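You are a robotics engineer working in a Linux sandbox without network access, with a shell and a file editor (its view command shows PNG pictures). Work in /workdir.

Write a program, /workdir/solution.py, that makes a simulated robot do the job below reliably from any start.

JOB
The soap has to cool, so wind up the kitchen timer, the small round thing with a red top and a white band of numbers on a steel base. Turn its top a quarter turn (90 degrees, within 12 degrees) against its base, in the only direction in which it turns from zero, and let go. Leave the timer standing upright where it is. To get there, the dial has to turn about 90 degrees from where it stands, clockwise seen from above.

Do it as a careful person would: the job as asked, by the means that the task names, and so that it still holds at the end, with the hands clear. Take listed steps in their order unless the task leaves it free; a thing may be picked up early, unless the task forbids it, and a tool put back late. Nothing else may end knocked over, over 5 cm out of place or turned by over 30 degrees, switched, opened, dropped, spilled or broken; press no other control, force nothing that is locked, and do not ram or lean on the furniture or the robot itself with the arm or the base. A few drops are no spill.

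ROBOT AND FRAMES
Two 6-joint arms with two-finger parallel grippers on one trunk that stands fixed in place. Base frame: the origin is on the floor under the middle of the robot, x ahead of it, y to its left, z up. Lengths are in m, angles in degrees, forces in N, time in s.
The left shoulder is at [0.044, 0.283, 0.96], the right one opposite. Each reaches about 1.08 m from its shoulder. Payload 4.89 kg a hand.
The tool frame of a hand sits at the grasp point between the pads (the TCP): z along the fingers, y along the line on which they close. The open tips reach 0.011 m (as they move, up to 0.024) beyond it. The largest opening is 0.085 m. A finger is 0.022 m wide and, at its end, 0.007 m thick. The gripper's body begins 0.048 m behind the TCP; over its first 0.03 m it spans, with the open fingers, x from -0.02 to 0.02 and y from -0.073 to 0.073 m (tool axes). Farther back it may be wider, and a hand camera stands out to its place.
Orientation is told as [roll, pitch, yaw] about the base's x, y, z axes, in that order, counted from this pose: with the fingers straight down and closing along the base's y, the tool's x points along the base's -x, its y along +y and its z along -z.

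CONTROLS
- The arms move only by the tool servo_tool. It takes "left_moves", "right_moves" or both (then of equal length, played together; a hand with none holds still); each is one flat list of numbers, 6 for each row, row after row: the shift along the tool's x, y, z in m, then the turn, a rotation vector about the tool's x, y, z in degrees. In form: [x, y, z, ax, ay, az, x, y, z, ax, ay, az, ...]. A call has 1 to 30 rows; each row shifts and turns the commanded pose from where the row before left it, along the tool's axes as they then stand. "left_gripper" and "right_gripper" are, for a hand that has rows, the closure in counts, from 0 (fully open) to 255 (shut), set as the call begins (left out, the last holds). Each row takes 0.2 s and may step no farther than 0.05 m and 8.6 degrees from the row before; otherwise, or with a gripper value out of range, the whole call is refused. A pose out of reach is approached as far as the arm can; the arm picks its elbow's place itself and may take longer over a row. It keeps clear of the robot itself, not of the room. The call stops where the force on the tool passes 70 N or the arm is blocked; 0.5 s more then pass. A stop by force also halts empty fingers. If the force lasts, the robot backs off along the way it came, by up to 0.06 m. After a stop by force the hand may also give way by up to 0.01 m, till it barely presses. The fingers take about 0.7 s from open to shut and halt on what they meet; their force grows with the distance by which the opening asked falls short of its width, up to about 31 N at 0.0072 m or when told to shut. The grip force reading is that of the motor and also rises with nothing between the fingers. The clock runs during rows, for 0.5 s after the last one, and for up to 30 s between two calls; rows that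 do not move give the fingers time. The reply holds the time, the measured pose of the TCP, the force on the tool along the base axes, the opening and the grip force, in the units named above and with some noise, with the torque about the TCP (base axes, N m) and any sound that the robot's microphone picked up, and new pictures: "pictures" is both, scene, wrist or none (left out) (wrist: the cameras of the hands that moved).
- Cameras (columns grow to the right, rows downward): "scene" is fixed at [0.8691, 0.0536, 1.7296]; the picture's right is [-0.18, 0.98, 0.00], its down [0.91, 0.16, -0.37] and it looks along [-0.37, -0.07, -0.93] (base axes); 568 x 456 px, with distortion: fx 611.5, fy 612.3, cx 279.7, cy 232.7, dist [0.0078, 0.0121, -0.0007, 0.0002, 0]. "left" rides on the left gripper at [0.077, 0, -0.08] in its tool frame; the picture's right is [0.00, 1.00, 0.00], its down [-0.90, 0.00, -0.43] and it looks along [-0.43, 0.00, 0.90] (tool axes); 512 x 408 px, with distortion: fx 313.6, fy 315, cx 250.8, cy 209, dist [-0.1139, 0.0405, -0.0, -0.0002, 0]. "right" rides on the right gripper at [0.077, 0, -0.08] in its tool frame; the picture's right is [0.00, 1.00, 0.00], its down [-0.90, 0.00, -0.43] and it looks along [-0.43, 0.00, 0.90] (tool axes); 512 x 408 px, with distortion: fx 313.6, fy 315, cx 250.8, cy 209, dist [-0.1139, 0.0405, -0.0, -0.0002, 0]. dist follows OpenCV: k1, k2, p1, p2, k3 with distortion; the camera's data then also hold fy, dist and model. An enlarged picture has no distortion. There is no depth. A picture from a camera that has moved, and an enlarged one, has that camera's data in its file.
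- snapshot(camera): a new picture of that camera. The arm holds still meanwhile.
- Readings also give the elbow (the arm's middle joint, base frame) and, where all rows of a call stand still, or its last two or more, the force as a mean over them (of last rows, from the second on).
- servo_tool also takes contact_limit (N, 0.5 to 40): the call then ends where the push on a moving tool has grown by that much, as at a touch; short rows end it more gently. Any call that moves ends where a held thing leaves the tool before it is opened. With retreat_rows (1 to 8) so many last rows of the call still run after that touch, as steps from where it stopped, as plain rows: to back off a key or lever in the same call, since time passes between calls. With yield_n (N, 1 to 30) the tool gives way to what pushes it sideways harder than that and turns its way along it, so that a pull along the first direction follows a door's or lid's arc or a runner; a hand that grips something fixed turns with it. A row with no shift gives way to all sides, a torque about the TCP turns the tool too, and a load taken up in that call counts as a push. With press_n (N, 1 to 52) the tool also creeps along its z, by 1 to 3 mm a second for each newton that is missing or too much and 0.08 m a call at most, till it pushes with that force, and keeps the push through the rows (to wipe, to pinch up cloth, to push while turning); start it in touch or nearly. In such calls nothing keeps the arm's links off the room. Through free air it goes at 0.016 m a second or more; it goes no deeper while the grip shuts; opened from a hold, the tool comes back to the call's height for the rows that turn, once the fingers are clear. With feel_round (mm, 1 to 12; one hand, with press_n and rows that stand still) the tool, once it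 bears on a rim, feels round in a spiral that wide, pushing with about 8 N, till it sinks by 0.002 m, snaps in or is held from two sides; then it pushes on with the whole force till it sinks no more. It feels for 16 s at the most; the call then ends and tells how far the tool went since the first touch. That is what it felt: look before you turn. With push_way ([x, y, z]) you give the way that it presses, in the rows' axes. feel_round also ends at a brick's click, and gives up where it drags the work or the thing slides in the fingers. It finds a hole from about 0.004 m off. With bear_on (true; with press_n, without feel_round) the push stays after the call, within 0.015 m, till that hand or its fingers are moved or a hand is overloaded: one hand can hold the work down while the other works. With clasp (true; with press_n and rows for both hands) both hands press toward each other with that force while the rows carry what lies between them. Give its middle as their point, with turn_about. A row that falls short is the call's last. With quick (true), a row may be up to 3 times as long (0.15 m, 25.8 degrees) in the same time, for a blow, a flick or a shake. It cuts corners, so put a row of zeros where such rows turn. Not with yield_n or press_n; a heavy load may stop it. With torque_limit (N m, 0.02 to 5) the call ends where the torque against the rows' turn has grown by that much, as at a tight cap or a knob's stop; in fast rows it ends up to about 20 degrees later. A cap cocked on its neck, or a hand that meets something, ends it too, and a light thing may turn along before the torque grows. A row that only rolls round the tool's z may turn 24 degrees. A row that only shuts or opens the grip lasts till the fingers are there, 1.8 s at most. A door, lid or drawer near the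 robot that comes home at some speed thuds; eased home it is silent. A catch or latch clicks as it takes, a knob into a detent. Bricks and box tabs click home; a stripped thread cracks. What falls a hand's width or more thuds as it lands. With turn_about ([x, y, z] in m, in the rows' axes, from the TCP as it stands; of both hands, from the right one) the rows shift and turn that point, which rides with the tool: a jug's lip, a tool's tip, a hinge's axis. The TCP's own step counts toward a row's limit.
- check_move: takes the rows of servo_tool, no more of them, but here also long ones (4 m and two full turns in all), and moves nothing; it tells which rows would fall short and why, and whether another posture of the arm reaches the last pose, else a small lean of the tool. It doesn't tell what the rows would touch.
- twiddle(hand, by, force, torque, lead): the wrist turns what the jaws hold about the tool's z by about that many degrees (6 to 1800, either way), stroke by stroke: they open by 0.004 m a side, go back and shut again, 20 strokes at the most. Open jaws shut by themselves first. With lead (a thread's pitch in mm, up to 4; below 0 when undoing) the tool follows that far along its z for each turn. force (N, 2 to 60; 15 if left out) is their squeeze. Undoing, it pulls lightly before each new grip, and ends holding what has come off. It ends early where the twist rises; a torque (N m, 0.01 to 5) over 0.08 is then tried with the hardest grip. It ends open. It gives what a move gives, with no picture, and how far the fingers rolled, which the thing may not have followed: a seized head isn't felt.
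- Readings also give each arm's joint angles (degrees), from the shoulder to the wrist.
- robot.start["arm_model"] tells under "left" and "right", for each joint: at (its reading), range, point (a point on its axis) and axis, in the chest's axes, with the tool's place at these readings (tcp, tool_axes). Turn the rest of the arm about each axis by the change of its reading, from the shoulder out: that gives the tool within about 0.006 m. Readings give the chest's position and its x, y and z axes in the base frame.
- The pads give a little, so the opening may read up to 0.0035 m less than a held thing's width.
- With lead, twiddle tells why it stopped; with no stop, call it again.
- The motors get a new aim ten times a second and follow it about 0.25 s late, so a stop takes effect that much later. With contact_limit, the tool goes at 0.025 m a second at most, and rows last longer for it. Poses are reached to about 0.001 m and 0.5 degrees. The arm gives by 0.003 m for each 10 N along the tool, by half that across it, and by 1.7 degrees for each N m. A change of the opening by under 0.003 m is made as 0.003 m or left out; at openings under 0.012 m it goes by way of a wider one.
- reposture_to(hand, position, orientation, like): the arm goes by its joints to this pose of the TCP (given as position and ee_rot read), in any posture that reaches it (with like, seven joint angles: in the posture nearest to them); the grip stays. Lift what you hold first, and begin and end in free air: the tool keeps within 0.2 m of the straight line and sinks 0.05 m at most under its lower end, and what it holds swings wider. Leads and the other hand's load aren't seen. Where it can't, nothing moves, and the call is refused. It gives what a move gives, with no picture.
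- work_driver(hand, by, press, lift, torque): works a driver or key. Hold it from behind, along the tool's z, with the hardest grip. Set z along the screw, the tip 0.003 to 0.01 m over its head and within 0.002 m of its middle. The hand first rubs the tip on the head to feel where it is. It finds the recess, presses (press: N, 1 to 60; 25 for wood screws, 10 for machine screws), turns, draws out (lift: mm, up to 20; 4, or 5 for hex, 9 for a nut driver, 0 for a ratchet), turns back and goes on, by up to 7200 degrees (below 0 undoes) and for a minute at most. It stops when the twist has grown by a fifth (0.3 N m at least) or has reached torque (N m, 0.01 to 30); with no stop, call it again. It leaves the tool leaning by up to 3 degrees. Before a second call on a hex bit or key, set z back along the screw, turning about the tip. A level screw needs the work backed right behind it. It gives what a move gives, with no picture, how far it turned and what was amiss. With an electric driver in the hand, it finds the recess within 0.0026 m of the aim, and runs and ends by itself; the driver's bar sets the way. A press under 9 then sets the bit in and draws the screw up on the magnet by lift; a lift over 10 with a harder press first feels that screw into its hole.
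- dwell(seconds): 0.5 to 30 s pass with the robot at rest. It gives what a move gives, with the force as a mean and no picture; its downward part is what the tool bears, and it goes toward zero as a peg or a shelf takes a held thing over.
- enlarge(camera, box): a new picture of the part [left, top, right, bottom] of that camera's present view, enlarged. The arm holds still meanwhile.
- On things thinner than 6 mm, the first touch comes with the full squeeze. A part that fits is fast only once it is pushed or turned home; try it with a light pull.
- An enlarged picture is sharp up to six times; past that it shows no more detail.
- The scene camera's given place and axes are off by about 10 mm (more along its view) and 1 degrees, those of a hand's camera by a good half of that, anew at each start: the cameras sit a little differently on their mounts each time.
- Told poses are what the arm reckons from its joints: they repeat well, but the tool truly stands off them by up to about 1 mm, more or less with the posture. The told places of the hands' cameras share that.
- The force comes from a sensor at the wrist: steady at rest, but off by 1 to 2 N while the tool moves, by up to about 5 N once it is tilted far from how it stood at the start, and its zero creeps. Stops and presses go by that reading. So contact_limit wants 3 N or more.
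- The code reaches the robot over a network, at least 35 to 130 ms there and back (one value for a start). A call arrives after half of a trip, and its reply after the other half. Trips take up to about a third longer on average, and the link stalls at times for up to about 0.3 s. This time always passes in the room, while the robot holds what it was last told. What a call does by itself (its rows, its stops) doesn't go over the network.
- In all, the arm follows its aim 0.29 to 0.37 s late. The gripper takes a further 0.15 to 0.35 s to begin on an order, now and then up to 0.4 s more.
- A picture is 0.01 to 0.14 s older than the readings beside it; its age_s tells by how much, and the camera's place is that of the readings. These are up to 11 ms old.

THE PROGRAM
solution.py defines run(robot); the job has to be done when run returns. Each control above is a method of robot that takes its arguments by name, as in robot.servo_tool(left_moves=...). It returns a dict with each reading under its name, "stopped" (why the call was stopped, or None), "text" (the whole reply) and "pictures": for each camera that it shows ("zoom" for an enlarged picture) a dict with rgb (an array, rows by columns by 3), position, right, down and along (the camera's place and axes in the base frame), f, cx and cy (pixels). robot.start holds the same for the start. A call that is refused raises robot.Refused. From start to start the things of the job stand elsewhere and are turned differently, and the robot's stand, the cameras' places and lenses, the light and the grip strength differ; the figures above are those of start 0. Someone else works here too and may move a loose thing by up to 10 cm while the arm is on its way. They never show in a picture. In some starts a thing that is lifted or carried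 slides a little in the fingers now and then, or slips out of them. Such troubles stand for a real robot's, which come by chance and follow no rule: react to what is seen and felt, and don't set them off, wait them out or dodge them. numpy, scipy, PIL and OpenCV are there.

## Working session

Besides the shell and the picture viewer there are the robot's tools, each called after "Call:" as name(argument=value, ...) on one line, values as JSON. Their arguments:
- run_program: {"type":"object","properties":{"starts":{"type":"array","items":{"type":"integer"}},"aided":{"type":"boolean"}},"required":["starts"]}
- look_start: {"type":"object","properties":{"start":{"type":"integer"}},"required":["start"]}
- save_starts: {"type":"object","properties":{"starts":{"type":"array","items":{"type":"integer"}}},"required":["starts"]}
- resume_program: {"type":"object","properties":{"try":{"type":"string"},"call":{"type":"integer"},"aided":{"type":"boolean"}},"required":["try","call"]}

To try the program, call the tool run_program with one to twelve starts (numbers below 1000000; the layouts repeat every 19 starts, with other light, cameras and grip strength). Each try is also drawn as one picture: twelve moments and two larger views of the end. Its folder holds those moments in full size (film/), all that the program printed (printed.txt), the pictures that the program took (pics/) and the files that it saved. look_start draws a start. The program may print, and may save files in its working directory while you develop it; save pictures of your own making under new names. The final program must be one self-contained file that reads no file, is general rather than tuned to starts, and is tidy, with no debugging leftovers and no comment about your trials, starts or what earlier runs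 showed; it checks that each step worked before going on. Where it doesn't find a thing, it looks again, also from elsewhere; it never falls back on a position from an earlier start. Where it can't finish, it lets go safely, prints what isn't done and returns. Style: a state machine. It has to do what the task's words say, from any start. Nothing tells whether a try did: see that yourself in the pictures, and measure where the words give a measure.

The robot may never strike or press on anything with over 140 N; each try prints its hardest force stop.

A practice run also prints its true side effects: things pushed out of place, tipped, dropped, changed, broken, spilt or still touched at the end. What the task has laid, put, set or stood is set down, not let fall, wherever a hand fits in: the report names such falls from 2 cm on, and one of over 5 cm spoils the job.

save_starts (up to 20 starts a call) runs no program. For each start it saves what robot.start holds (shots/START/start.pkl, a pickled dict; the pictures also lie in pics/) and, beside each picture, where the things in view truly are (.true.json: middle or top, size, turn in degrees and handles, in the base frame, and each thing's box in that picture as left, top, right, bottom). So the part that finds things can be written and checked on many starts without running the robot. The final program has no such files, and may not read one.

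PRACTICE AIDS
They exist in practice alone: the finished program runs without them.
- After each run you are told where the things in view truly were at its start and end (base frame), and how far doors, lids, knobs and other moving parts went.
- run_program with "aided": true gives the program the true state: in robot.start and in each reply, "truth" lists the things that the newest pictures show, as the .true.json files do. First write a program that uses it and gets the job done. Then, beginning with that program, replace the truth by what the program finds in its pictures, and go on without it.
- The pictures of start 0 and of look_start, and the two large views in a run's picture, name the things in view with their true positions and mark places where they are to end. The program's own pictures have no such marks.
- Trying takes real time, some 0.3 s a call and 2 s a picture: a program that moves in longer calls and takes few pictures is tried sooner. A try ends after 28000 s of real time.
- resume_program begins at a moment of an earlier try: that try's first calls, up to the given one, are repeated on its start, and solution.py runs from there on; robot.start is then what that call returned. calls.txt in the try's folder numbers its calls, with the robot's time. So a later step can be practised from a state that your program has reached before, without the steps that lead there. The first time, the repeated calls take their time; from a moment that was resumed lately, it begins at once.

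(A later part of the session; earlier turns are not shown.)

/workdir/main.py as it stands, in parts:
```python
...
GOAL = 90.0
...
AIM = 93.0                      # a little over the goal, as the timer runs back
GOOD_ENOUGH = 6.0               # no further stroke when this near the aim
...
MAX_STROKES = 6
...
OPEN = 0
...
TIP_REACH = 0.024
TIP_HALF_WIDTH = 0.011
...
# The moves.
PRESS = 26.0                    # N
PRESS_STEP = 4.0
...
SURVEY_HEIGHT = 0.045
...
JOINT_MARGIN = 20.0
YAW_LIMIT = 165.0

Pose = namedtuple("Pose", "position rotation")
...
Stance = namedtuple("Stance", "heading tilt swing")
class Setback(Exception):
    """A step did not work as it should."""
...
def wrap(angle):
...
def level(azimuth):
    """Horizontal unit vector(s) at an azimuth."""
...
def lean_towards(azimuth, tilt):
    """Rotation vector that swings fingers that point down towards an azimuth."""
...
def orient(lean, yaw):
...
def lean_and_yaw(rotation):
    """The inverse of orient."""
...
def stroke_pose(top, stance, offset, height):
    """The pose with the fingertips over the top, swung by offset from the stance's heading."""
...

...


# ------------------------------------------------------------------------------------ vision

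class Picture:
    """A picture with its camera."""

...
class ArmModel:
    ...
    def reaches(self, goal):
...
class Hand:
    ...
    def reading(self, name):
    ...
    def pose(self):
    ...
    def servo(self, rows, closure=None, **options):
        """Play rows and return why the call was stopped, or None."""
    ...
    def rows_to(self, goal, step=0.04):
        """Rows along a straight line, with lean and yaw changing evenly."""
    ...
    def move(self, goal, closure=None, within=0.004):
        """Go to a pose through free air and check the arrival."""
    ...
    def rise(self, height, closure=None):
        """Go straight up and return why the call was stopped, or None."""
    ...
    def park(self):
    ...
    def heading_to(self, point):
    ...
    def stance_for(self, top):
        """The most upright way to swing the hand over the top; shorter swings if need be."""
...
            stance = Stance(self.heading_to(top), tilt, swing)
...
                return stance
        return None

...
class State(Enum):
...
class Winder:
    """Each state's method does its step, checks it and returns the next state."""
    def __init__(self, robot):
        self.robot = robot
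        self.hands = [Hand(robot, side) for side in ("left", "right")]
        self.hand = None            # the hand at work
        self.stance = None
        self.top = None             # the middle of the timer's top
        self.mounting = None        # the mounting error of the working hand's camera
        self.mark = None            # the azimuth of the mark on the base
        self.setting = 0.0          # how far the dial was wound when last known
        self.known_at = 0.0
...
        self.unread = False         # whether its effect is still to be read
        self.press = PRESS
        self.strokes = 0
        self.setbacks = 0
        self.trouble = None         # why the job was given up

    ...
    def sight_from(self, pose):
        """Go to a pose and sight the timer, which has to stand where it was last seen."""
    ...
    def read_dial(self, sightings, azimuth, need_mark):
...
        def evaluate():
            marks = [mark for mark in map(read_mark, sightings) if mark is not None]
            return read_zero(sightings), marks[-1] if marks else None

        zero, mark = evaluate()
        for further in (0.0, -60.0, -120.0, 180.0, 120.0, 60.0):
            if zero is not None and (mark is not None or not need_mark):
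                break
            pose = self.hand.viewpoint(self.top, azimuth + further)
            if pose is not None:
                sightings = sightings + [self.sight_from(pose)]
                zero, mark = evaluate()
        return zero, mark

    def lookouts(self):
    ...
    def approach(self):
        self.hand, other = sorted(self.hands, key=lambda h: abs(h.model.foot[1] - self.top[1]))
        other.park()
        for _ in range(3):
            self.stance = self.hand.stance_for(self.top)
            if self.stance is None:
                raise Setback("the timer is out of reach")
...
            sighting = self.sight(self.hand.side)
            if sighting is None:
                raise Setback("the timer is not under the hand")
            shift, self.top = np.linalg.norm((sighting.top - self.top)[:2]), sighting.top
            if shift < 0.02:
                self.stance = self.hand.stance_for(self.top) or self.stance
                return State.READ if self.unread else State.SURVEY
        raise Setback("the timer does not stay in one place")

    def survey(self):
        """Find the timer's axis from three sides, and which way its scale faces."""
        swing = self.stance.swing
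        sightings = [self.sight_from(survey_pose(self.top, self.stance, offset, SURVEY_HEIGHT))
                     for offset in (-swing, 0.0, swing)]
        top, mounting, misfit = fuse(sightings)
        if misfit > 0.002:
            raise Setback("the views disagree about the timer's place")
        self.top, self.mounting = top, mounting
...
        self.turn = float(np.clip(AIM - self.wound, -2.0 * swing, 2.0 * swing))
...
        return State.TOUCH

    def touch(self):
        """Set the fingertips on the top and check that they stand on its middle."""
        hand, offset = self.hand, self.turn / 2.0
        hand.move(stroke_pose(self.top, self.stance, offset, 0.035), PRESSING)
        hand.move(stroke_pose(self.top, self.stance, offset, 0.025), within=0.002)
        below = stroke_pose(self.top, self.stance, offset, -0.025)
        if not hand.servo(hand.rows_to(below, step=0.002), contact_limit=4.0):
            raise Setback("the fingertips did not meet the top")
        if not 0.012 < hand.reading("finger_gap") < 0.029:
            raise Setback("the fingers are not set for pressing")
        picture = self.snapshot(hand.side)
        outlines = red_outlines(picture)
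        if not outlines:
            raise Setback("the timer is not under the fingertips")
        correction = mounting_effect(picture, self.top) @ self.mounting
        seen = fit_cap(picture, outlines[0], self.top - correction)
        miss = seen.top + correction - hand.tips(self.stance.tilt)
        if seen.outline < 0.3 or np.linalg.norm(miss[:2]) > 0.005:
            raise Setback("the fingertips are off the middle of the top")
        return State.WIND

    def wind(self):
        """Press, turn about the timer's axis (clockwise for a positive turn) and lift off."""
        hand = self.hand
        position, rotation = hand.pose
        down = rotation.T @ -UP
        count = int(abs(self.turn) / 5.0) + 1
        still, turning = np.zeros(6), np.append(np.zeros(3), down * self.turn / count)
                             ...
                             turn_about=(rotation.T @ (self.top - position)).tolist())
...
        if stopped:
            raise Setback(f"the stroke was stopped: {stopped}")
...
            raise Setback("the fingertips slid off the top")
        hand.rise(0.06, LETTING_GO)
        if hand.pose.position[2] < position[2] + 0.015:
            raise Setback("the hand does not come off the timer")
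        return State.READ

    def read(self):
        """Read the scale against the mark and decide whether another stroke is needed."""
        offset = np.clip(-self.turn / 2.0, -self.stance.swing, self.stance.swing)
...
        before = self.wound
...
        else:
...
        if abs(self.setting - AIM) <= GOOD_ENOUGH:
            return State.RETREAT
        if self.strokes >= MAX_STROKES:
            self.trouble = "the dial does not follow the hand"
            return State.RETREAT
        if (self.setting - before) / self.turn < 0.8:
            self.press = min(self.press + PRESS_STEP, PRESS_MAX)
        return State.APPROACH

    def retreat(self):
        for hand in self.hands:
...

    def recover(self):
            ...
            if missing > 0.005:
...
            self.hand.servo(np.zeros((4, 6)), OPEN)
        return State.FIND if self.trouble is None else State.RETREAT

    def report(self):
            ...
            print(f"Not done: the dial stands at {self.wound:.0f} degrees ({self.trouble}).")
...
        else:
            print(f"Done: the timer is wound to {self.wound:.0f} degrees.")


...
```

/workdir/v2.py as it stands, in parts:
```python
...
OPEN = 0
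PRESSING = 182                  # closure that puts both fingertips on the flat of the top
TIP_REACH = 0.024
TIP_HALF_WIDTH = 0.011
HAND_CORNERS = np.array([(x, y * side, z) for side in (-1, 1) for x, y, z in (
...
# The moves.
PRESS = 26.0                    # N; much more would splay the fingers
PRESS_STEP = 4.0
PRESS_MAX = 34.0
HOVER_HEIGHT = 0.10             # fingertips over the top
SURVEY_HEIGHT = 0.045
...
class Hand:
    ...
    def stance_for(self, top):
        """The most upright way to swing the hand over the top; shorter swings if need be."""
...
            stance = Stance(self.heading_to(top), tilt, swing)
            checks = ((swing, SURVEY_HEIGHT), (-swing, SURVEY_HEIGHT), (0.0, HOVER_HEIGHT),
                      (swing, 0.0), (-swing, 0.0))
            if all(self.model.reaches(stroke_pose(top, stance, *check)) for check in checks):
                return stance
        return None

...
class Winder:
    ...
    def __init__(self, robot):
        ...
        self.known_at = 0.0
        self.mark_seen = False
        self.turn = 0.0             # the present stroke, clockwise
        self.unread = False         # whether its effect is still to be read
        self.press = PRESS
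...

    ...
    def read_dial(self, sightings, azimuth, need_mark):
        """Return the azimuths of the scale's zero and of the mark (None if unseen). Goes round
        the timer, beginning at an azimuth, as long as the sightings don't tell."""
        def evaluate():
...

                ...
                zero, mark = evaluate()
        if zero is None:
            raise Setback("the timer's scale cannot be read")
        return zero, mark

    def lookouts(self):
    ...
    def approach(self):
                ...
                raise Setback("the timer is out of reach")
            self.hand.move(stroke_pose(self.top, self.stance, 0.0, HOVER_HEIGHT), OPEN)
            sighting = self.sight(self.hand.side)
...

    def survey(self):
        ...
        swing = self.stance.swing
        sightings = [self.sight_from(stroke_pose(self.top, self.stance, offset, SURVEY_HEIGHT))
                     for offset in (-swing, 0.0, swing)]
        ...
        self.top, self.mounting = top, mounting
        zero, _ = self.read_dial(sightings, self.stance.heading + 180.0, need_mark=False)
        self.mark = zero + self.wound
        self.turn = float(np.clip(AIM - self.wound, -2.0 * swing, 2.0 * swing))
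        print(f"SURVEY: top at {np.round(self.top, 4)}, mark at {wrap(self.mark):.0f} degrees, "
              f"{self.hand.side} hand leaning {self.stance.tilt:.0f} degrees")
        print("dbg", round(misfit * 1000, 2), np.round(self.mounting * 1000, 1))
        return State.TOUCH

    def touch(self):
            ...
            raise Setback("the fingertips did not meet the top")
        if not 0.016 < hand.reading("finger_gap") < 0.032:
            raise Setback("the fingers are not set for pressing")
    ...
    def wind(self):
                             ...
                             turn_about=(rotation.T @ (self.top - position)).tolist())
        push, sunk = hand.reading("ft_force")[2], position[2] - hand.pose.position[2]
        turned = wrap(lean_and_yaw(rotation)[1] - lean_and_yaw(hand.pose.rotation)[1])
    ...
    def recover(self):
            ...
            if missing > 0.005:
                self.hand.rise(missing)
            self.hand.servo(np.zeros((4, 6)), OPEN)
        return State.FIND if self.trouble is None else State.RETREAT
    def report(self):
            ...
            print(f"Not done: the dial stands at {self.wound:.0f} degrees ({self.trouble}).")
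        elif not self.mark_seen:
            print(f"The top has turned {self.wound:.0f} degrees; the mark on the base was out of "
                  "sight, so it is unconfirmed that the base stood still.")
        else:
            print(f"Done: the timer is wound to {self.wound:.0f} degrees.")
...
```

```bash
cd /workdir; python3 - <<'E'
s=open('main.py').read()
import re
s=''.join(l for l in s.splitlines(True) if 'print("dbg' not in l)
def rep(a,b,n=1):
    global s
    assert s.count(a)==n,(a,s.count(a))
    s=s.replace(a,b)
rep('''PRESSING = 182                  # closure that puts both fingertips on the flat of the top
LETTING_GO = 165
''','''PRESSING = 195                  # closure that puts both fingertips on the flat of the top
LETTING_GO = 172
''')
rep('''PRESS = 26.0                    # N; much more would splay the fingers
PRESS_STEP = 4.0
PRESS_MAX = 34.0
HOVER_HEIGHT = 0.10 ''','''PRESS = 26.0                    # N
PRESS_STEP = 4.0
PRESS_MIN = 18.0                # with less, the fingertips or the base slip
PRESS_MAX = 34.0                # with more, the fingers splay
HOVER_HEIGHT = 0.12 ''')
rep('''

# ------------------------------------------------------------------------------------ vision
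''','''

def survey_pose(top, stance, offset, height):
    """Like stroke_pose, but a leaning hand stands back to keep the timer before its camera."""
    back = height * np.tan(np.radians(stance.tilt)) * level(stance.heading + offset)
    return stroke_pose(top - back, stance, offset, height)


# ------------------------------------------------------------------------------------ vision
''')
rep('''        for swing, tilt in product((48.0, 32.0, 24.0, 17.0), (0.0, 15.0, 25.0, 35.0, 45.0, 55.0)):
            stance = Stance(self.heading_to(top), tilt, swing)
            checks = ((swing, SURVEY_HEIGHT), (-swing, SURVEY_HEIGHT), (0.0, HOVER_HEIGHT),
                      (swing, 0.0), (-swing, 0.0))
            if all(self.model.reaches(stroke_pose(top, stance, *check)) for check in checks):
                return stance
''','''        for swing, tilt in product(SWINGS, TILTS):
            stance = Stance(self.heading_to(top), tilt, swing)
            poses = [stroke_pose(top, stance, end, SURVEY_HEIGHT) for end in (-swing, swing)]
            poses.append(survey_pose(top, stance, 0.0, HOVER_HEIGHT))
            if all(map(self.model.reaches, poses)):
                return stance
''')
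rep("JOINT_MARGIN = 20.0\n","SWINGS = (48.0, 32.0, 24.0, 17.0)       # of a stroke to each side of the arm's heading\nTILTS = (0.0, 15.0, 25.0, 35.0, 45.0, 55.0)\nJOINT_MARGIN = 20.0\n")
rep("self.hand.move(stroke_pose(self.top, self.stance, 0.0, HOVER_HEIGHT), OPEN)","self.hand.move(survey_pose(self.top, self.stance, 0.0, HOVER_HEIGHT), OPEN)")
rep("self.sight_from(stroke_pose(","self.sight_from(survey_pose(",2)
rep('''        """Return the azimuths of the scale's zero and of the mark (None if unseen). Goes round
        the timer, beginning at an azimuth, as long as the sightings don't tell."""''','''        """Return the azimuths of the scale's zero and of the mark, each None if not made out.
        Goes round the timer, beginning at an azimuth, as long as the sightings don't tell."""''')
rep('''        if zero is None:
            raise Setback("the timer's scale cannot be read")
        return zero, mark
''','''        return zero, mark
''')
rep('''        zero, _ = self.read_dial(sightings, self.stance.heading + 180.0, need_mark=False)
        self.mark = zero + self.wound
''','''        zero, mark = self.read_dial(sightings, self.stance.heading + 180.0, need_mark=False)
        self.mark = mark if zero is None else zero + self.wound
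''')
rep('''        print(f"SURVEY: top at {np.round(self.top, 4)}, mark at {wrap(self.mark):.0f} degrees, "
              f"{self.hand.side} hand leaning {self.stance.tilt:.0f} degrees")
''','''        print(f"SURVEY: the top is at {np.round(self.top, 4)}; the {self.hand.side} hand will "
              f"turn it by {self.turn:.0f} degrees, leaning by {self.stance.tilt:.0f}")
''')
rep("if not 0.016 < hand.reading(\"finger_gap\") < 0.032:","if not 0.012 < hand.reading(\"finger_gap\") < 0.029:")
a=s.index('        push, sunk = hand.reading');b=s.index('    def retreat(self):')
s=s[:a]+'''        self.turned = wrap(lean_and_yaw(rotation)[1] - lean_and_yaw(hand.pose.rotation)[1])
        print(f"WIND: the hand turned {self.turned:.0f} degrees, "
              f"pushing with {hand.reading('ft_force')[2]:.0f} N")
        if stopped:
            raise Setback(f"the stroke was stopped: {stopped}")
        if hand.pose.position[2] < position[2] - 0.008:
            self.press = max(self.press - PRESS_STEP, PRESS_MIN)
            raise Setback("the fingertips slid off the top")
        hand.rise(0.06, LETTING_GO)
        if hand.pose.position[2] < position[2] + 0.015:
            raise Setback("the hand does not come off the timer")
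        return State.READ

    def read(self):
        """Read the scale against the mark and decide whether another stroke is needed."""
        offset = np.clip(-self.turn / 2.0, -self.stance.swing, self.stance.swing)
        first = self.sight_from(survey_pose(self.top, self.stance, offset, SURVEY_HEIGHT))
        expected = self.stance.heading if self.mark is None else self.mark
        zero, mark = self.read_dial([first], expected, need_mark=True)
        self.confirmed = zero is not None and mark is not None
        mark = self.mark if mark is None else mark
        before = self.wound
        if zero is None or mark is None:
            self.setting = before + self.turned
        else:
            self.setting = GOAL + wrap(mark - zero - GOAL)
        self.known_at, self.unread = self.now, False
        print(f"READ: the dial {'stands' if self.confirmed else 'should stand'} "
              f"at {self.setting:.1f} degrees")
        if abs(self.setting - AIM) <= GOOD_ENOUGH:
            return State.RETREAT
        if self.strokes >= MAX_STROKES:
            self.trouble = "the dial does not follow the hand"
            return State.RETREAT
        if (self.setting - before) / self.turn < 0.8:
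            self.press = min(self.press + PRESS_STEP, PRESS_MAX)
        return State.APPROACH

'''+s[b:]
rep('''        self.mark_seen = False
        self.turn = 0.0             # the present stroke, clockwise
''','''        self.confirmed = False      # whether that was read against the mark itself
        self.turn = 0.0             # the present stroke as planned, clockwise
        self.turned = 0.0           # and as the hand made it
''')
rep('''        elif not self.mark_seen:
            print(f"The top has turned {self.wound:.0f} degrees; the mark on the base was out of "
                  "sight, so it is unconfirmed that the base stood still.")
''','''        elif not self.confirmed:
            print(f"The timer should be wound to {self.wound:.0f} degrees, but its scale could "
                  "not be read against the mark on its base.")
''')
rep('''                self.hand.rise(missing)
''','''                self.hand.rise(missing, LETTING_GO)
''')
open('main.py','w').write(s)
E
cp main.py solution.py; python3 t_plan.py | sed -n 2,10p | cut -c1-50
cat > exp7.py <<'E'
def truth(hand):
    d={t['name']:t for t in hand.reply['truth']}
    return np.array(d['dial']['centre'][:2]+[0.962]),d
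def carry(w,hand,to,tilt):
    top,_=truth(hand)
    def P(t,z):
        h=hand.heading_to(t);return Pose(np.array([t[0],t[1],z]),orient(lean_towards(h,tilt),h))
    hand.move(P(top,1.03),OPEN);hand.move(P(top,0.948));hand.servo(np.zeros((5,6)),255)
    hand.move(P(top,0.98));hand.move(P(to,0.98));hand.servo(hand.rows_to(P(to,0.947),0.004),contact_limit=4);hand.servo(np.zeros((5,6)),OPEN);hand.rise(0.08)
    print('*** carried',np.round(top,3),'->',np.round(truth(hand)[0],3))
def run(robot):
    w=Winder(robot)
    top,d=truth(w.hands[0]);key=(round(top[0],3),round(top[1],3))
    hand=min(w.hands,key=lambda h:abs(h.model.foot[1]-top[1]))
    def after(name,shift,tilt=0):
        f=getattr(w,name);done=[]
        def g():
            r=f()
            if not done:
                done.append(1);back=hand.pose;t,_=truth(hand)
                for h in w.hands:
                    if h is not hand:h.park()
                carry(w,hand,t+np.append(shift,0),tilt);hand.move(back,OPEN)
            return r
        setattr(w,name,g)
    if key==(0.911,0.039):after('find',(0.085,0.02),50)
    if key==(0.9,-0.096):after('approach',(0.06,0.06),45)
    if key==(0.748,0.021):after('survey',(0.0,-0.09))
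    if key==(0.732,-0.146):after('survey',(0.012,0.008))
    if key==(0.739,0.26):after('survey',(0.0,0.03))
    if key==(0.747,-0.178):after('wind',(0.07,0.07),20)
    if key==(0.737,0.277):w.press=8
    if key==(0.744,0.094):
        f=w.lookouts
        w.lookouts=lambda:(c for i,c in enumerate(f()) if c!='scene')
    w.run()
    print([(t['name'],t['centre'],t.get('size'),t.get('foot_top_z')) for t in w.hand.reply['truth'] if t['name'] in('stirring spoon','microwave','glass measuring jug')])
E
cat main.py exp7.py > solution.py
```

```text
(0.66, 0.38) [-4.  0. 48.] 0.0s 0.0s 0.41/0 0.41/0
(0.68, -0.21) [19.  0. 48.] 0.0s 0.0s 0.41/0 0.41/
(0.748, 0.021) [-30.   0.  48.] 0.0s 0.0s 0.41/0 0
(0.803, 0.017) [-28.  15.  48.] 0.0s 0.1s 0.31/15 
(0.825, -0.091) [23. 15. 48.] 0.0s 0.1s 0.38/15 0.
(0.878, -0.081) [22. 15. 48.] 0.0s 0.2s 0.25/15 0.
(0.911, 0.039) [-24.  35.  48.] 0.0s 0.3s   -   0.
(0.95, 0.0) [25. 45. 48.] 0.0s 0.3s   -     -     
(1.0, 0.0) [24. 55. 32.] 0.1s 0.5s   -     -     -
```

Call:
run_program(starts=[12,18,0,1,5,3,7,10], aided=true)

```text
start 12: the program ran to its end; ended at 55 s after 37 calls; force stops 0; side effects: kitchen timer was pushed out of place; picture: runs/011_start12/film.png
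truly, at the start (base frame, m): dial middle [0.911, 0.039, 0.948], turned to 0.0 degrees (shut 0.0, open 355.0)
truly, at the end (base frame, m): dial middle [0.995, 0.059, 0.948], turned to 90.2 degrees (shut 0.0, open 355.0)
truly, parts that move: dial turns from 0 (shut) to 355 (open) degrees: 0 at the start, 0 to 91.2 on the way, 90.2 at the end; kitchen scale tare button slides from 0 (shut) to 2 (open) mm: -0 at the start, -0 to -0 on the way, -0 at the end
FIND: the scene camera sees the timer at [0.912 0.037 0.954]
*** carried [0.911 0.039 0.962] -> [0.995 0.059 0.962]
SURVEY: the top is at [0.9948 0.0588 0.9588]; the left hand will turn it by 93 degrees, leaning by 55
WIND: the hand turned 94 degrees, pushing with 27 N
READ: the dial stands at 90.2 degrees
Done: the timer is wound to 90 degrees.
[]

start 18: the program ran to its end; ended at 60 s after 44 calls; force stops 0; side effects: kitchen timer was pushed out of place; picture: runs/011_start18/film.png
truly, at the start (base frame, m): dial middle [0.9, -0.096, 0.948], turned to 0.0 degrees (shut 0.0, open 355.0)
truly, at the end (base frame, m): dial middle [0.936, -0.046, 0.948], turned to 91.0 degrees (shut 0.0, open 355.0)
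truly, parts that move: dial turns from 0 (shut) to 355 (open) degrees: 0 at the start, 0 to 92.3 on the way, 91 at the end; kitchen scale tare button slides from 0 (shut) to 2 (open) mm: -0 at the start, -0 to -0 on the way, -0 at the end
FIND: the scene camera sees the timer at [ 0.89  -0.11   0.965]
APPROACH: the right arm was stopped: stopped in row 3 (right hand): the held thing left the tool; the commanded pose is now the measured one
FIND: the scene camera sees the timer at [ 0.926 -0.059  0.964]
SURVEY: the top is at [ 0.9358 -0.0455  0.9655]; the right hand will turn it by 93 degrees, leaning by 35
WIND: the hand turned 93 degrees, pushing with 27 N
READ: the dial stands at 92.0 degrees
Done: the timer is wound to 92 degrees.
[]

start 0: the program ran to its end; ended at 62 s after 53 calls; force stops 0; side effects: none; picture: runs/011_start0/film.png
truly, at the start (base frame, m): dial middle [0.748, 0.021, 0.948], turned to 0.0 degrees (shut 0.0, open 355.0); kitchen timer middle [0.748, 0.021, 0.917], turned 16.0 degrees; kitchen scale tare button middle [0.974, 0.28, 0.919], slid to -0.0 (shut 0.0, open 0.002)
truly, at the end (base frame, m): dial middle [0.749, 0.019, 0.948], turned to 90.6 degrees (shut 0.0, open 355.0)
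truly, parts that move: dial turns from 0 (shut) to 355 (open) degrees: 0 at the start, 0 to 92.2 on the way, 90.6 at the end; kitchen scale tare button slides from 0 (shut) to 2 (open) mm: -0 at the start, -0 to -0 on the way, -0 at the end
FIND: the scene camera sees the timer at [0.762 0.018 0.957]
SURVEY: the top is at [0.7478 0.0218 0.9566]; the left hand will turn it by 93 degrees, leaning by 0
SURVEY: the left arm was stopped: stopped in row 1 (left hand): the held thing left the tool; the commanded pose is now the measured one
FIND: the left camera sees the timer at [0.744 0.024 0.956]
SURVEY: the top is at [0.7487 0.0201 0.9566]; the left hand will turn it by 93 degrees, leaning by 0
WIND: the hand turned 92 degrees, pushing with 26 N
READ: the dial stands at 91.0 degrees
Done: the timer is wound to 91 degrees.
[]

start 1: the program ran to its end; ended at 61 s after 50 calls; force stops 0; side effects: none; picture: runs/011_start1/film.png
truly, at the start (base frame, m): dial middle [0.732, -0.146, 0.948], turned to 0.0 degrees (shut 0.0, open 355.0); kitchen timer middle [0.732, -0.146, 0.917], turned 96.0 degrees; soap mould middle [0.955, -0.375, 0.914], turned -90.0 degrees; soap mould middle [0.955, -0.5, 0.914], turned -90.0 degrees; soap mould middle [1.055, -0.375, 0.914], turned -90.0 degrees; soap mould middle [1.055, -0.5, 0.914], turned -90.0 degrees
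truly, at the end (base frame, m): dial middle [0.733, -0.144, 0.948], turned to 91.3 degrees (shut 0.0, open 355.0)
truly, parts that move: dial turns from 0 (shut) to 355 (open) degrees: 0 at the start, 0 to 92.8 on the way, 91.3 at the end; kitchen scale tare button slides from 0 (shut) to 2 (open) mm: -0 at the start, -0 to -0 on the way, -0 at the end
FIND: the scene camera sees the timer at [ 0.727 -0.16   0.98 ]
SURVEY: the top is at [ 0.732  -0.1457  0.9573]; the right hand will turn it by 93 degrees, leaning by 0
SURVEY: the right arm was stopped: stopped in row 1 (right hand): the held thing left the tool; the commanded pose is now the measured one
FIND: the right camera sees the timer at [ 0.737 -0.151  0.957]
SURVEY: the top is at [ 0.7331 -0.1442  0.9573]; the right hand will turn it by 93 degrees, leaning by 0
WIND: the hand turned 93 degrees, pushing with 27 N
READ: the dial stands at 92.0 degrees
Done: the timer is wound to 91 degrees.
[]

start 5: the program ran to its end; ended at 82 s after 58 calls; force stops 0; side effects: none; picture: runs/011_start5/film.png
truly, at the start (base frame, m): dial middle [0.739, 0.26, 0.948], turned to 0.0 degrees (shut 0.0, open 355.0); kitchen timer middle [0.739, 0.26, 0.917], turned 99.0 degrees
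truly, at the end (base frame, m): dial middle [0.738, 0.29, 0.948], turned to 89.6 degrees (shut 0.0, open 355.0); kitchen timer middle [0.738, 0.29, 0.917], turned 101.0 degrees
truly, parts that move: dial turns from 0 (shut) to 355 (open) degrees: 0 at the start, 0 to 91 on the way, 89.6 at the end; kitchen scale tare button slides from 0 (shut) to 2 (open) mm: -0 at the start, -0 to -0 on the way, -0 at the end
FIND: the scene camera sees the timer at [0.738 0.266 0.957]
SURVEY: the top is at [0.7382 0.2594 0.9651]; the left hand will turn it by 93 degrees, leaning by 0
*** carried [0.739 0.26  0.962] -> [0.738 0.29  0.962]
TOUCH: the fingertips are off the middle of the top
FIND: the left camera sees the timer at [0.731 0.282 0.964]
SURVEY: the top is at [0.7374 0.2895 0.9651]; the left hand will turn it by 93 degrees, leaning by 0
WIND: the hand turned 92 degrees, pushing with 26 N
READ: the dial stands at 90.5 degrees
Done: the timer is wound to 90 degrees.
[]

start 3: the program ran to its end; ended at 96 s after 76 calls; force stops 0; side effects: kitchen timer was pushed out of place; picture: runs/011_start3/film.png
truly, at the start (base frame, m): dial middle [0.747, -0.178, 0.948], turned to 0.0 degrees (shut 0.0, open 355.0); kitchen timer middle [0.747, -0.178, 0.917], turned 114.0 degrees
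truly, at the end (base frame, m): dial middle [0.817, -0.108, 0.948], turned to 90.0 degrees (shut 0.0, open 355.0)
truly, parts that move: dial turns from 0 (shut) to 355 (open) degrees: 0 at the start, 0 to 91.6 on the way, 90 at the end; kitchen scale tare button slides from 0 (shut) to 2 (open) mm: -0 at the start, -0 to -0 on the way, -0 at the end
FIND: the scene camera sees the timer at [ 0.755 -0.163  0.949]
SURVEY: the top is at [ 0.747  -0.1778  0.9648]; the right hand will turn it by 93 degrees, leaning by 0
WIND: the hand turned 93 degrees, pushing with 24 N
*** carried [ 0.747 -0.178  0.962] -> [ 0.817 -0.108  0.962]
READ: the timer has moved
FIND: the right camera sees the timer at [ 0.813 -0.112  0.965]
READ: the dial stands at 86.5 degrees
SURVEY: the top is at [ 0.8168 -0.1076  0.9642]; the right hand will turn it by 8 degrees, leaning by 15
WIND: the hand turned 8 degrees, pushing with 26 N
READ: the dial stands at 91.0 degrees
Done: the timer is wound to 90 degrees.
[]

start 7: the program ran to its end; ended at 102 s after 76 calls; force stops 0; side effects: none; picture: runs/011_start7/film.png
truly, at the start (base frame, m): dial middle [0.737, 0.277, 0.948], turned to 0.0 degrees (shut 0.0, open 355.0); kitchen timer middle [0.737, 0.277, 0.917], turned 111.0 degrees
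truly, at the end (base frame, m): dial middle [0.736, 0.281, 0.948], turned to 89.8 degrees (shut 0.0, open 355.0); kitchen timer middle [0.736, 0.281, 0.917], turned 101.0 degrees
truly, parts that move: dial turns from 0 (shut) to 355 (open) degrees: 0 at the start, 0 to 91.3 on the way, 89.8 at the end; kitchen scale tare button slides from 0 (shut) to 2 (open) mm: -0 at the start, -0 to -0 on the way, -0 at the end
FIND: the scene camera sees the timer at [0.741 0.261 0.954]
SURVEY: the top is at [0.7368 0.2764 0.9602]; the left hand will turn it by 93 degrees, leaning by 0
WIND: the hand turned 93 degrees, pushing with 7 N
READ: the dial stands at 22.8 degrees
SURVEY: the top is at [0.7353 0.2799 0.9601]; the left hand will turn it by 72 degrees, leaning by 0
WIND: the hand turned 71 degrees, pushing with 12 N
READ: the dial stands at 85.2 degrees
SURVEY: the top is at [0.7354 0.2801 0.9603]; the left hand will turn it by 9 degrees, leaning by 0
WIND: the hand turned 9 degrees, pushing with 12 N
READ: the dial stands at 90.8 degrees
Done: the timer is wound to 90 degrees.
[]

start 10: the program ran to its end; ended at 41 s after 34 calls; force stops 0; side effects: none; picture: runs/011_start10/film.png
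truly, at the start (base frame, m): dial middle [0.744, 0.094, 0.948], turned to 0.0 degrees (shut 0.0, open 355.0); kitchen timer middle [0.744, 0.094, 0.917], turned -101.0 degrees; kitchen scale tare button middle [0.974, 0.28, 0.919], slid to -0.0 (shut 0.0, open 0.002)
truly, at the end (base frame, m): dial middle [0.744, 0.094, 0.948], turned to 91.3 degrees (shut 0.0, open 355.0)
truly, parts that move: dial turns from 0 (shut) to 355 (open) degrees: 0 at the start, 0 to 92.4 on the way, 91.3 at the end; kitchen scale tare button slides from 0 (shut) to 2 (open) mm: -0 at the start, -0 to -0 on the way, -0 at the end
FIND: the left camera sees the timer at [0.747 0.084 0.969]
SURVEY: the top is at [0.7451 0.0938 0.9676]; the left hand will turn it by 93 degrees, leaning by 0
WIND: the hand turned 93 degrees, pushing with 25 N
READ: the dial stands at 92.5 degrees
Done: the timer is wound to 92 degrees.
[]
```

```bash
cd /workdir && cp main.py solution.py && wc solution.py && cat solution.py | sed -n 1,420p
```

```text
  743  3921 34113 solution.py
"""Wind the kitchen timer by a quarter turn.

The timer stands loose, so its base would follow a plain twist. One hand sets both fingertips
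on the red top and presses while it turns about the timer's axis; the push keeps the base from
turning on the counter. The hand's camera then reads the scale against the mark on the base,
and further strokes make up for what is missing or too much.

States: FIND -> APPROACH -> SURVEY -> TOUCH -> WIND -> READ -> RETREAT -> DONE.
READ leads back to APPROACH for another stroke; a failed check leads by RECOVER to FIND.
Lengths are in m, angles in degrees; azimuths count counter-clockwise from the base frame's x.
"""
from collections import namedtuple
from enum import Enum, auto
from itertools import product

import cv2
import numpy as np
from scipy.optimize import least_squares
from scipy.spatial.transform import Rotation

# The job.
GOAL = 90.0
TOLERANCE = 12.0
AIM = 93.0                      # a little over the goal, as the timer runs back
GOOD_ENOUGH = 6.0               # no further stroke when this near the aim
RUN_DOWN = 0.1                  # degrees a second: one turn an hour
MAX_STROKES = 6
MAX_SETBACKS = 8

# The timer; heights count from the middle of its top.
RADIUS = 0.031
CAP_RINGS = ((RADIUS, -0.012), (0.028, -0.0043), (0.0172, 0.0))
BODY_MIDDLE = np.array([0.0, 0.0, -0.025])
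BAND_RADIUS = 0.0312
BAND_STEP = 0.00025
BAND_HEIGHTS = np.arange(-0.0125, -0.0251, -BAND_STEP)
MARK_HEIGHTS = np.arange(-0.031, -0.0371, -0.0005)
AZIMUTHS = np.arange(0.0, 360.0, 0.5)
PRINTED_NUMBERS = (0, 10, 20, 40, 50)
DIGITS = {                      # pen strokes in a box of 10 by 10, y downwards
    "0": [(5, 0), (8, 1), (10, 3), (10, 7), (8, 9), (5, 10), (2, 9), (0, 7), (0, 3), (2, 1), (5, 0)],
    "1": [(1, 2), (5, 0), (5, 10), (1, 10), (10, 10)],
    "2": [(0, 2), (2, 0.5), (5, 0), (8, 0.5), (10, 2.5), (8, 5), (2, 8), (0, 10), (10, 10)],
    "4": [(8, 10), (8, 0), (7, 0), (-1, 7.5), (11, 7.5)],
    "5": [(9, 0), (1.5, 0), (1, 4.5), (5, 3.5), (9, 4.5), (10, 7), (8, 9.5), (4, 10), (0, 8.5)],
}
WORK_HEIGHTS = (0.75, 1.15)     # where a thing on a counter can be

# The hand, in tool axes.
OPEN = 0
PRESSING = 195                  # closure that puts both fingertips on the flat of the top
LETTING_GO = 172
TIP_REACH = 0.024
TIP_HALF_WIDTH = 0.011
HAND_CORNERS = np.array([(x, y * side, z) for side in (-1, 1) for x, y, z in (
    (-0.011, 0.05, 0.011), (0.011, 0.05, 0.011), (-0.02, 0.073, -0.048), (0.1, 0.03, -0.06))])
FINGERS_DOWN = np.diag([-1.0, 1.0, -1.0])
UP = np.array([0.0, 0.0, 1.0])

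# The moves.
PRESS = 26.0                    # N
PRESS_STEP = 4.0
PRESS_MIN = 18.0                # with less, the fingertips or the base slip
PRESS_MAX = 34.0                # with more, the fingers splay
HOVER_HEIGHT = 0.12             # fingertips over the top
SURVEY_HEIGHT = 0.045
SWINGS = (48.0, 32.0, 24.0, 17.0)       # of a stroke to each side of the arm's heading
TILTS = (0.0, 15.0, 25.0, 35.0, 45.0, 55.0)
JOINT_MARGIN = 20.0
YAW_LIMIT = 165.0

Pose = namedtuple("Pose", "position rotation")
Sighting = namedtuple("Sighting", "top picture outline")
Stance = namedtuple("Stance", "heading tilt swing")


class Setback(Exception):
    """A step did not work as it should."""


# ---------------------------------------------------------------------------------- geometry

def wrap(angle):
    return (angle + 180.0) % 360.0 - 180.0


def level(azimuth):
    """Horizontal unit vector(s) at an azimuth."""
    angle = np.radians(azimuth)
    return np.stack([np.cos(angle), np.sin(angle), np.zeros_like(angle)], axis=-1)


def lean_towards(azimuth, tilt):
    """Rotation vector that swings fingers that point down towards an azimuth."""
    return tilt * level(azimuth - 90.0)


def orient(lean, yaw):
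    turn = Rotation.from_rotvec(lean, degrees=True) * Rotation.from_euler("z", yaw, degrees=True)
    return turn.as_matrix() @ FINGERS_DOWN


def lean_and_yaw(rotation):
    """The inverse of orient."""
    x, y, z = rotation[:, 2]
    lean = lean_towards(np.degrees(np.arctan2(y, x)), np.degrees(np.arctan2(np.hypot(x, y), -z)))
    flat = Rotation.from_rotvec(-lean, degrees=True).as_matrix() @ rotation @ FINGERS_DOWN
    return lean, np.degrees(np.arctan2(flat[1, 0], flat[0, 0]))


def fingertip(tilt):
    """The point between the fingertips' lowest edges, in tool axes."""
    return np.array([TIP_HALF_WIDTH if tilt else 0.0, 0.0, TIP_REACH])


def stroke_pose(top, stance, offset, height):
    """The pose with the fingertips over the top, swung by offset from the stance's heading."""
    yaw = stance.heading + offset
    rotation = orient(lean_towards(yaw, stance.tilt), yaw)
    return Pose(top + height * UP - rotation @ fingertip(stance.tilt), rotation)


def survey_pose(top, stance, offset, height):
    """Like stroke_pose, but a leaning hand stands back to keep the timer before its camera."""
    back = height * np.tan(np.radians(stance.tilt)) * level(stance.heading + offset)
    return stroke_pose(top - back, stance, offset, height)


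# ------------------------------------------------------------------------------------ vision

class Picture:
    """A picture with its camera."""

    def __init__(self, data):
        self.rgb = np.asarray(data["rgb"])
        self.origin = np.array(data["position"], float)
        self.axes = np.array([data["right"], data["down"], data["along"]], float)
        self.focal = data["f"]
        self.matrix = np.array([[data["f"], 0.0, data["cx"]],
                                [0.0, data.get("fy", data["f"]), data["cy"]],
                                [0.0, 0.0, 1.0]])
        self.distortion = np.array(data.get("dist", np.zeros(5)), float)
        self.size = np.array(self.rgb.shape[1::-1])

    def local(self, points):
        return (points - self.origin) @ self.axes.T

    def project(self, local):
        pixels, _ = cv2.projectPoints(local.reshape(-1, 3), np.zeros(3), np.zeros(3),
                                      self.matrix, self.distortion)
        return pixels.reshape(*local.shape[:-1], 2)

    def normalise(self, pixels):
        pixels = pixels.reshape(-1, 1, 2).astype(float)
        return cv2.undistortPoints(pixels, self.matrix, self.distortion)[:, 0]


def redness(rgb):
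    """High for red; near zero for wood, pink, white and grey."""
    r, g, b = np.moveaxis(rgb.astype(np.float32), -1, 0)
    return np.minimum(r - 2.0 * g + b, r - b) / (r + 15.0)


def red_outlines(picture):
    mask = (cv2.GaussianBlur(redness(picture.rgb), (0, 0), 0.7) > 0.27).astype(np.uint8)
    mask = cv2.morphologyEx(mask, cv2.MORPH_OPEN, np.ones((3, 3), np.uint8))
    outlines, _ = cv2.findContours(mask, cv2.RETR_EXTERNAL, cv2.CHAIN_APPROX_NONE)
    outlines = sorted(outlines, key=cv2.contourArea, reverse=True)[:5]
    return [outline[:, 0] for outline in outlines if cv2.contourArea(outline) > 120]


def fit_cap(picture, pixels, guess=None):
    """Fit the upright red cap to outline pixels. The sighting's outline is the share of the
    cap's silhouette that the pixels bear out."""
    points = picture.normalise(pixels[::max(1, len(pixels) // 240)])
    normals = level(np.arange(0.0, 360.0, 5.0))[:, :2]
    rings = np.vstack([r * level(np.arange(0.0, 360.0, 4.0)) + z * UP for r, z in CAP_RINGS])
    if guess is None:
        middle, radius = cv2.minEnclosingCircle(points.astype(np.float32))
        guess = picture.origin + np.append(middle, 1.0) @ picture.axes * RADIUS / radius
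        guess = guess + 0.008 * UP
    depth = picture.local(guess)[2]
    pixel = depth / picture.focal
    close = max(0.0006, 1.2 * pixel)

    def overshoot(top):
        local = picture.local(top + rings)
        support = (local[:, :2] / local[:, 2:] @ normals.T).max(axis=0)
        return (points @ normals.T - support) * depth + 0.5 * pixel

    top = guess
    for scale in (3.0 * close, 0.5 * close):
        top = least_squares(lambda t: overshoot(t).max(axis=1) / scale, top,
                            loss="cauchy", x_scale=0.001, max_nfev=40).x
    beyond = overshoot(top)
    distance, side = beyond.max(axis=1), beyond.argmax(axis=1)
    if np.mean(distance > 2.5 * close) > 0.08:
        return Sighting(top, picture, 0.0)
    sectors = np.unique(side[np.abs(distance) < close] // 3)
    return Sighting(top, picture, len(sectors) / (len(normals) // 3))


def find_cap(picture):
    """The best sighting of the timer's cap in a picture, or None."""
    fits = [fit_cap(picture, outline) for outline in red_outlines(picture)]
    fits = [s for s in fits if s.outline >= 0.7 and WORK_HEIGHTS[0] < s.top[2] < WORK_HEIGHTS[1]]
    return max(fits, key=lambda s: s.outline, default=None)


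def fuse(sightings):
    """Solve for the top's place and the camera's mounting error from views all round it.
    Returns the place, the error (shift and turn in camera axes) and the worst misfit."""
    blocks = []
    for top, picture, _ in sightings:
        blocks.append(np.hstack([np.eye(3), -mounting_effect(picture, top)]))
    design = np.vstack(blocks)
    seen = np.concatenate([s.top for s in sightings])
    prior = np.diag(0.0004 / np.array([0.006] * 3 + [0.012] * 3))
    solution = np.linalg.lstsq(np.vstack([design, np.hstack([np.zeros((6, 3)), prior])]),
                               np.append(seen, np.zeros(6)), rcond=None)[0]
    misfit = np.linalg.norm((design @ solution - seen).reshape(-1, 3), axis=1).max()
    return solution[:3], solution[3:], misfit


def mounting_effect(picture, point):
    """The matrix that turns a camera's mounting error into the correction of a seen point."""
    return picture.axes.T @ np.hstack([np.eye(3), np.cross(np.eye(3), picture.local(point)).T])


def facing(top, camera, azimuth):
    """How squarely the timer's side at an azimuth faces a camera (a cosine)."""
    normal = level(azimuth)
    ray = camera - (top + BODY_MIDDLE + RADIUS * normal)
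    return (ray * normal).sum(axis=-1) / np.linalg.norm(ray, axis=-1)


def unroll(sighting, heights):
    """The timer's side as rows of heights by columns of AZIMUTHS, and each column's weight."""
    top, picture, _ = sighting
    points = top + BAND_RADIUS * level(AZIMUTHS)[None] + heights[:, None, None] * UP
    pixels = picture.project(picture.local(points)).astype(np.float32)
    strip = cv2.remap(picture.rgb, pixels[..., 0], pixels[..., 1], cv2.INTER_LINEAR)
    square = facing(top, picture.origin, AZIMUTHS)
    weight = np.clip(square / max(square.max(), 1e-6) - 0.35, 0.0, None)
    inside = ((pixels >= 0) & (pixels < picture.size - 1)).all(axis=(0, 2))
    return strip, weight * inside


def draw_scale():
    """The band's print, unrolled with its zero at azimuth 0: ink is 1."""
    pixel = 0.00005
    circumference = 2.0 * np.pi * BAND_RADIUS
    upper, lower = BAND_HEIGHTS[0] + BAND_STEP / 2.0, BAND_HEIGHTS[-1] - BAND_STEP / 2.0
    ink = np.zeros((round((upper - lower) / pixel), round(circumference / pixel)), np.uint8)

    def line(points, width):
        pixels = np.round((np.array(points) - [0.0, upper]) * [1.0, -1.0] / pixel).astype(np.int32)
        cv2.polylines(ink, [pixels], False, 255, round(width / pixel))

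    for minute in range(61):
        x = circumference * (minute / 60.0 + 0.5 / len(AZIMUTHS))
        end, width = (-0.0192, 0.0005) if minute % 5 == 0 else (-0.0207, 0.0003)
        line([(x, lower), (x, end)], width)
        number = str(minute % 60) if minute % 60 in PRINTED_NUMBERS else ""
        for place, digit in enumerate(number):
            corner = x + 0.0042 * (place - len(number) / 2.0) + 0.00075, -0.01325
            line(corner + np.array(DIGITS[digit]) * [0.00027, -0.000445], 0.0009)
    small = cv2.resize(ink, (len(AZIMUTHS), len(BAND_HEIGHTS)), interpolation=cv2.INTER_AREA)
    return cv2.GaussianBlur(small.astype(np.float32) / 255.0, (0, 0), 0.9)


SCALE = draw_scale()


def scale_match(sighting):
    """For each of AZIMUTHS, how well the band's print matches with its zero there."""
    def correlate(a, b):
        return np.fft.irfft(np.fft.rfft(a) * np.conj(np.fft.rfft(b)))

    matches = []
    for lift in (-0.0008, -0.0004, 0.0, 0.0004, 0.0008):
        strip, weight = unroll(sighting, BAND_HEIGHTS + lift)
        light = strip[..., 0].astype(np.float32)
        paper = cv2.blur(np.percentile(light, 85, axis=0)[None], (21, 1))
        ink = np.clip(1.0 - light / (paper + 1.0), 0.0, 1.0)
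        weight = weight / (weight.sum() + 1e-9)
        ink = ink - (weight * ink).sum(axis=1, keepdims=True)
        spread = (correlate(weight, SCALE ** 2) - correlate(weight, SCALE) ** 2).sum(axis=0)
        matches.append(correlate(weight * ink, SCALE).sum(axis=0)
                       / np.sqrt(spread * (weight * ink ** 2).sum() + 1e-9))
    return max(matches, key=np.max)


def read_zero(sightings):
    """The azimuth of the scale's zero, or None where the print isn't clear."""
    squareness = [max(facing(s.top, s.picture.origin, AZIMUTHS).max(), 0.01) for s in sightings]
    match = np.average([scale_match(s) for s in sightings], axis=0, weights=squareness)
    zero = AZIMUTHS[match.argmax()]
    rival = match[np.abs(wrap(AZIMUTHS - zero)) > 10.0].max()
    return zero if match.max() > 0.5 and match.max() - rival > 0.04 else None


def read_mark(sighting):
    """The azimuth of the red mark on the base, or None where it isn't in view."""
    strip, weight = unroll(sighting, MARK_HEIGHTS)
    red = np.median(redness(strip), axis=0) * (weight > 0.0)
    if red.max() < 0.25:
        return None
    peak = AZIMUTHS[red.argmax()]
    offsets = wrap(AZIMUTHS - peak)[red > 0.5 * red.max()]
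    return peak + offsets.mean() if np.ptp(offsets) < 12.0 else None


# -------------------------------------------------------------------------------------- arms

class ArmModel:
    """An arm's kinematics, to tell which poses it reaches with room to spare."""

    def __init__(self, start, side):
        model = start["arm_model"][side]
        chest, origin = np.array(start["chest axes"]).T, np.array(start["chest position"])
        real = np.linalg.norm(model["axis"], axis=1) > 0.5
        self.home = np.array(model["at"])[real]
        self.low, self.high = (np.array(model["range"])[real] + [JOINT_MARGIN, -JOINT_MARGIN]).T
        self.points = np.array(model["point"])[real] @ chest.T + origin
        self.axes = np.array(model["axis"])[real] @ chest.T
        self.tool = Pose(chest @ model["tcp"] + origin, chest @ np.array(model["tool_axes"]).T)
        self.foot = self.points[0]

    def forward(self, joints):
        """The tool's pose, and its change for a radian at each joint."""
        turns = Rotation.from_rotvec(self.axes * (joints - self.home)[:, None], degrees=True)
        rotation, shift, points, axes = np.eye(3), np.zeros(3), [], []
        for point, axis, turn in zip(self.points, self.axes, turns.as_matrix()):
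            points.append(rotation @ point + shift)
            axes.append(rotation @ axis)
            shift = shift + rotation @ (point - turn @ point)
            rotation = rotation @ turn
        pose = Pose(rotation @ self.tool.position + shift, rotation @ self.tool.rotation)
        return pose, np.hstack([np.cross(axes, pose.position - points), axes]).T

    def reaches(self, goal):
        joints, lever = self.home, np.repeat([1.0, 0.2], 3)
        for _ in range(30):
            pose, jacobian = self.forward(joints)
            turn = Rotation.from_matrix(goal.rotation @ pose.rotation.T).as_rotvec()
            error = lever * np.append(goal.position - pose.position, turn)
            if np.linalg.norm(error) < 0.001:
                return True
            jacobian = lever[:, None] * jacobian
            step = np.degrees(jacobian.T @ np.linalg.solve(
                jacobian @ jacobian.T + 1e-4 * np.eye(6), error))
            step *= min(1.0, 20.0 / np.abs(step).max())
            joints = np.clip(joints + step, self.low, self.high)
        return False


class Hand:
    """One arm with its gripper and camera."""

    def __init__(self, robot, side):
        self.robot, self.side, self.reply = robot, side, robot.start
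        self.model = ArmModel(robot.start, side)
        self.camera = Picture(robot.start["pictures"][side])
        position, rotation = self.pose
        self.camera_place = rotation.T @ (self.camera.origin - position)
        self.camera_axes = self.camera.axes @ rotation

    def reading(self, name):
        return np.array(self.reply[f"{self.side}_{name}"], float)

    @property
    def pose(self):
        turn = Rotation.from_euler("xyz", self.reading("ee_rot"), degrees=True)
        return Pose(self.reading("position"), turn.as_matrix() @ FINGERS_DOWN)

    def tips(self, tilt):
        position, rotation = self.pose
        return position + rotation @ fingertip(tilt)

    def servo(self, rows, closure=None, **options):
        """Play rows and return why the call was stopped, or None."""
        options[f"{self.side}_moves"] = [float(value) for value in np.ravel(rows)]
        if closure is not None:
            options[f"{self.side}_gripper"] = closure
        self.reply = self.robot.servo_tool(**options)
        return self.reply["stopped"]

    def rows_to(self, goal, step=0.04):
        """Rows along a straight line, with lean and yaw changing evenly."""
        start = here = self.pose
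        (lean, yaw), (end_lean, end_yaw) = lean_and_yaw(start.rotation), lean_and_yaw(goal.rotation)
        way = goal.position - start.position
        turn = np.hypot(np.linalg.norm(end_lean - lean), end_yaw - yaw)
        count = int(max(np.linalg.norm(way) / step, turn / 6.5)) + 1
        rows = []
        for part in np.arange(1, count + 1) / count:
            there = Pose(start.position + part * way,
                         orient(lean + part * (end_lean - lean), yaw + part * (end_yaw - yaw)))
            spin = Rotation.from_matrix(here.rotation.T @ there.rotation).as_rotvec(degrees=True)
            rows.append(np.append(here.rotation.T @ (there.position - here.position), spin))
            here = there
        return rows

    def move(self, goal, closure=None, within=0.004):
        """Go to a pose through free air and check the arrival."""
        for _ in range(5):
            stopped = self.servo(self.rows_to(goal)[:30], closure)
            if stopped:
                raise Setback(f"the {self.side} arm was stopped: {stopped}")
            position, rotation = self.pose
            turn = Rotation.from_matrix(rotation.T @ goal.rotation).magnitude()
            if np.linalg.norm(position - goal.position) < within and np.degrees(turn) < 2.0:
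                return
        raise Setback(f"the {self.side} hand does not get to {np.round(goal.position, 3)}")

    def rise(self, height, closure=None):
        """Go straight up and return why the call was stopped, or None."""
        position, rotation = self.pose
        rows = self.rows_to(Pose(position + height * UP, rotation), step=0.025)
```

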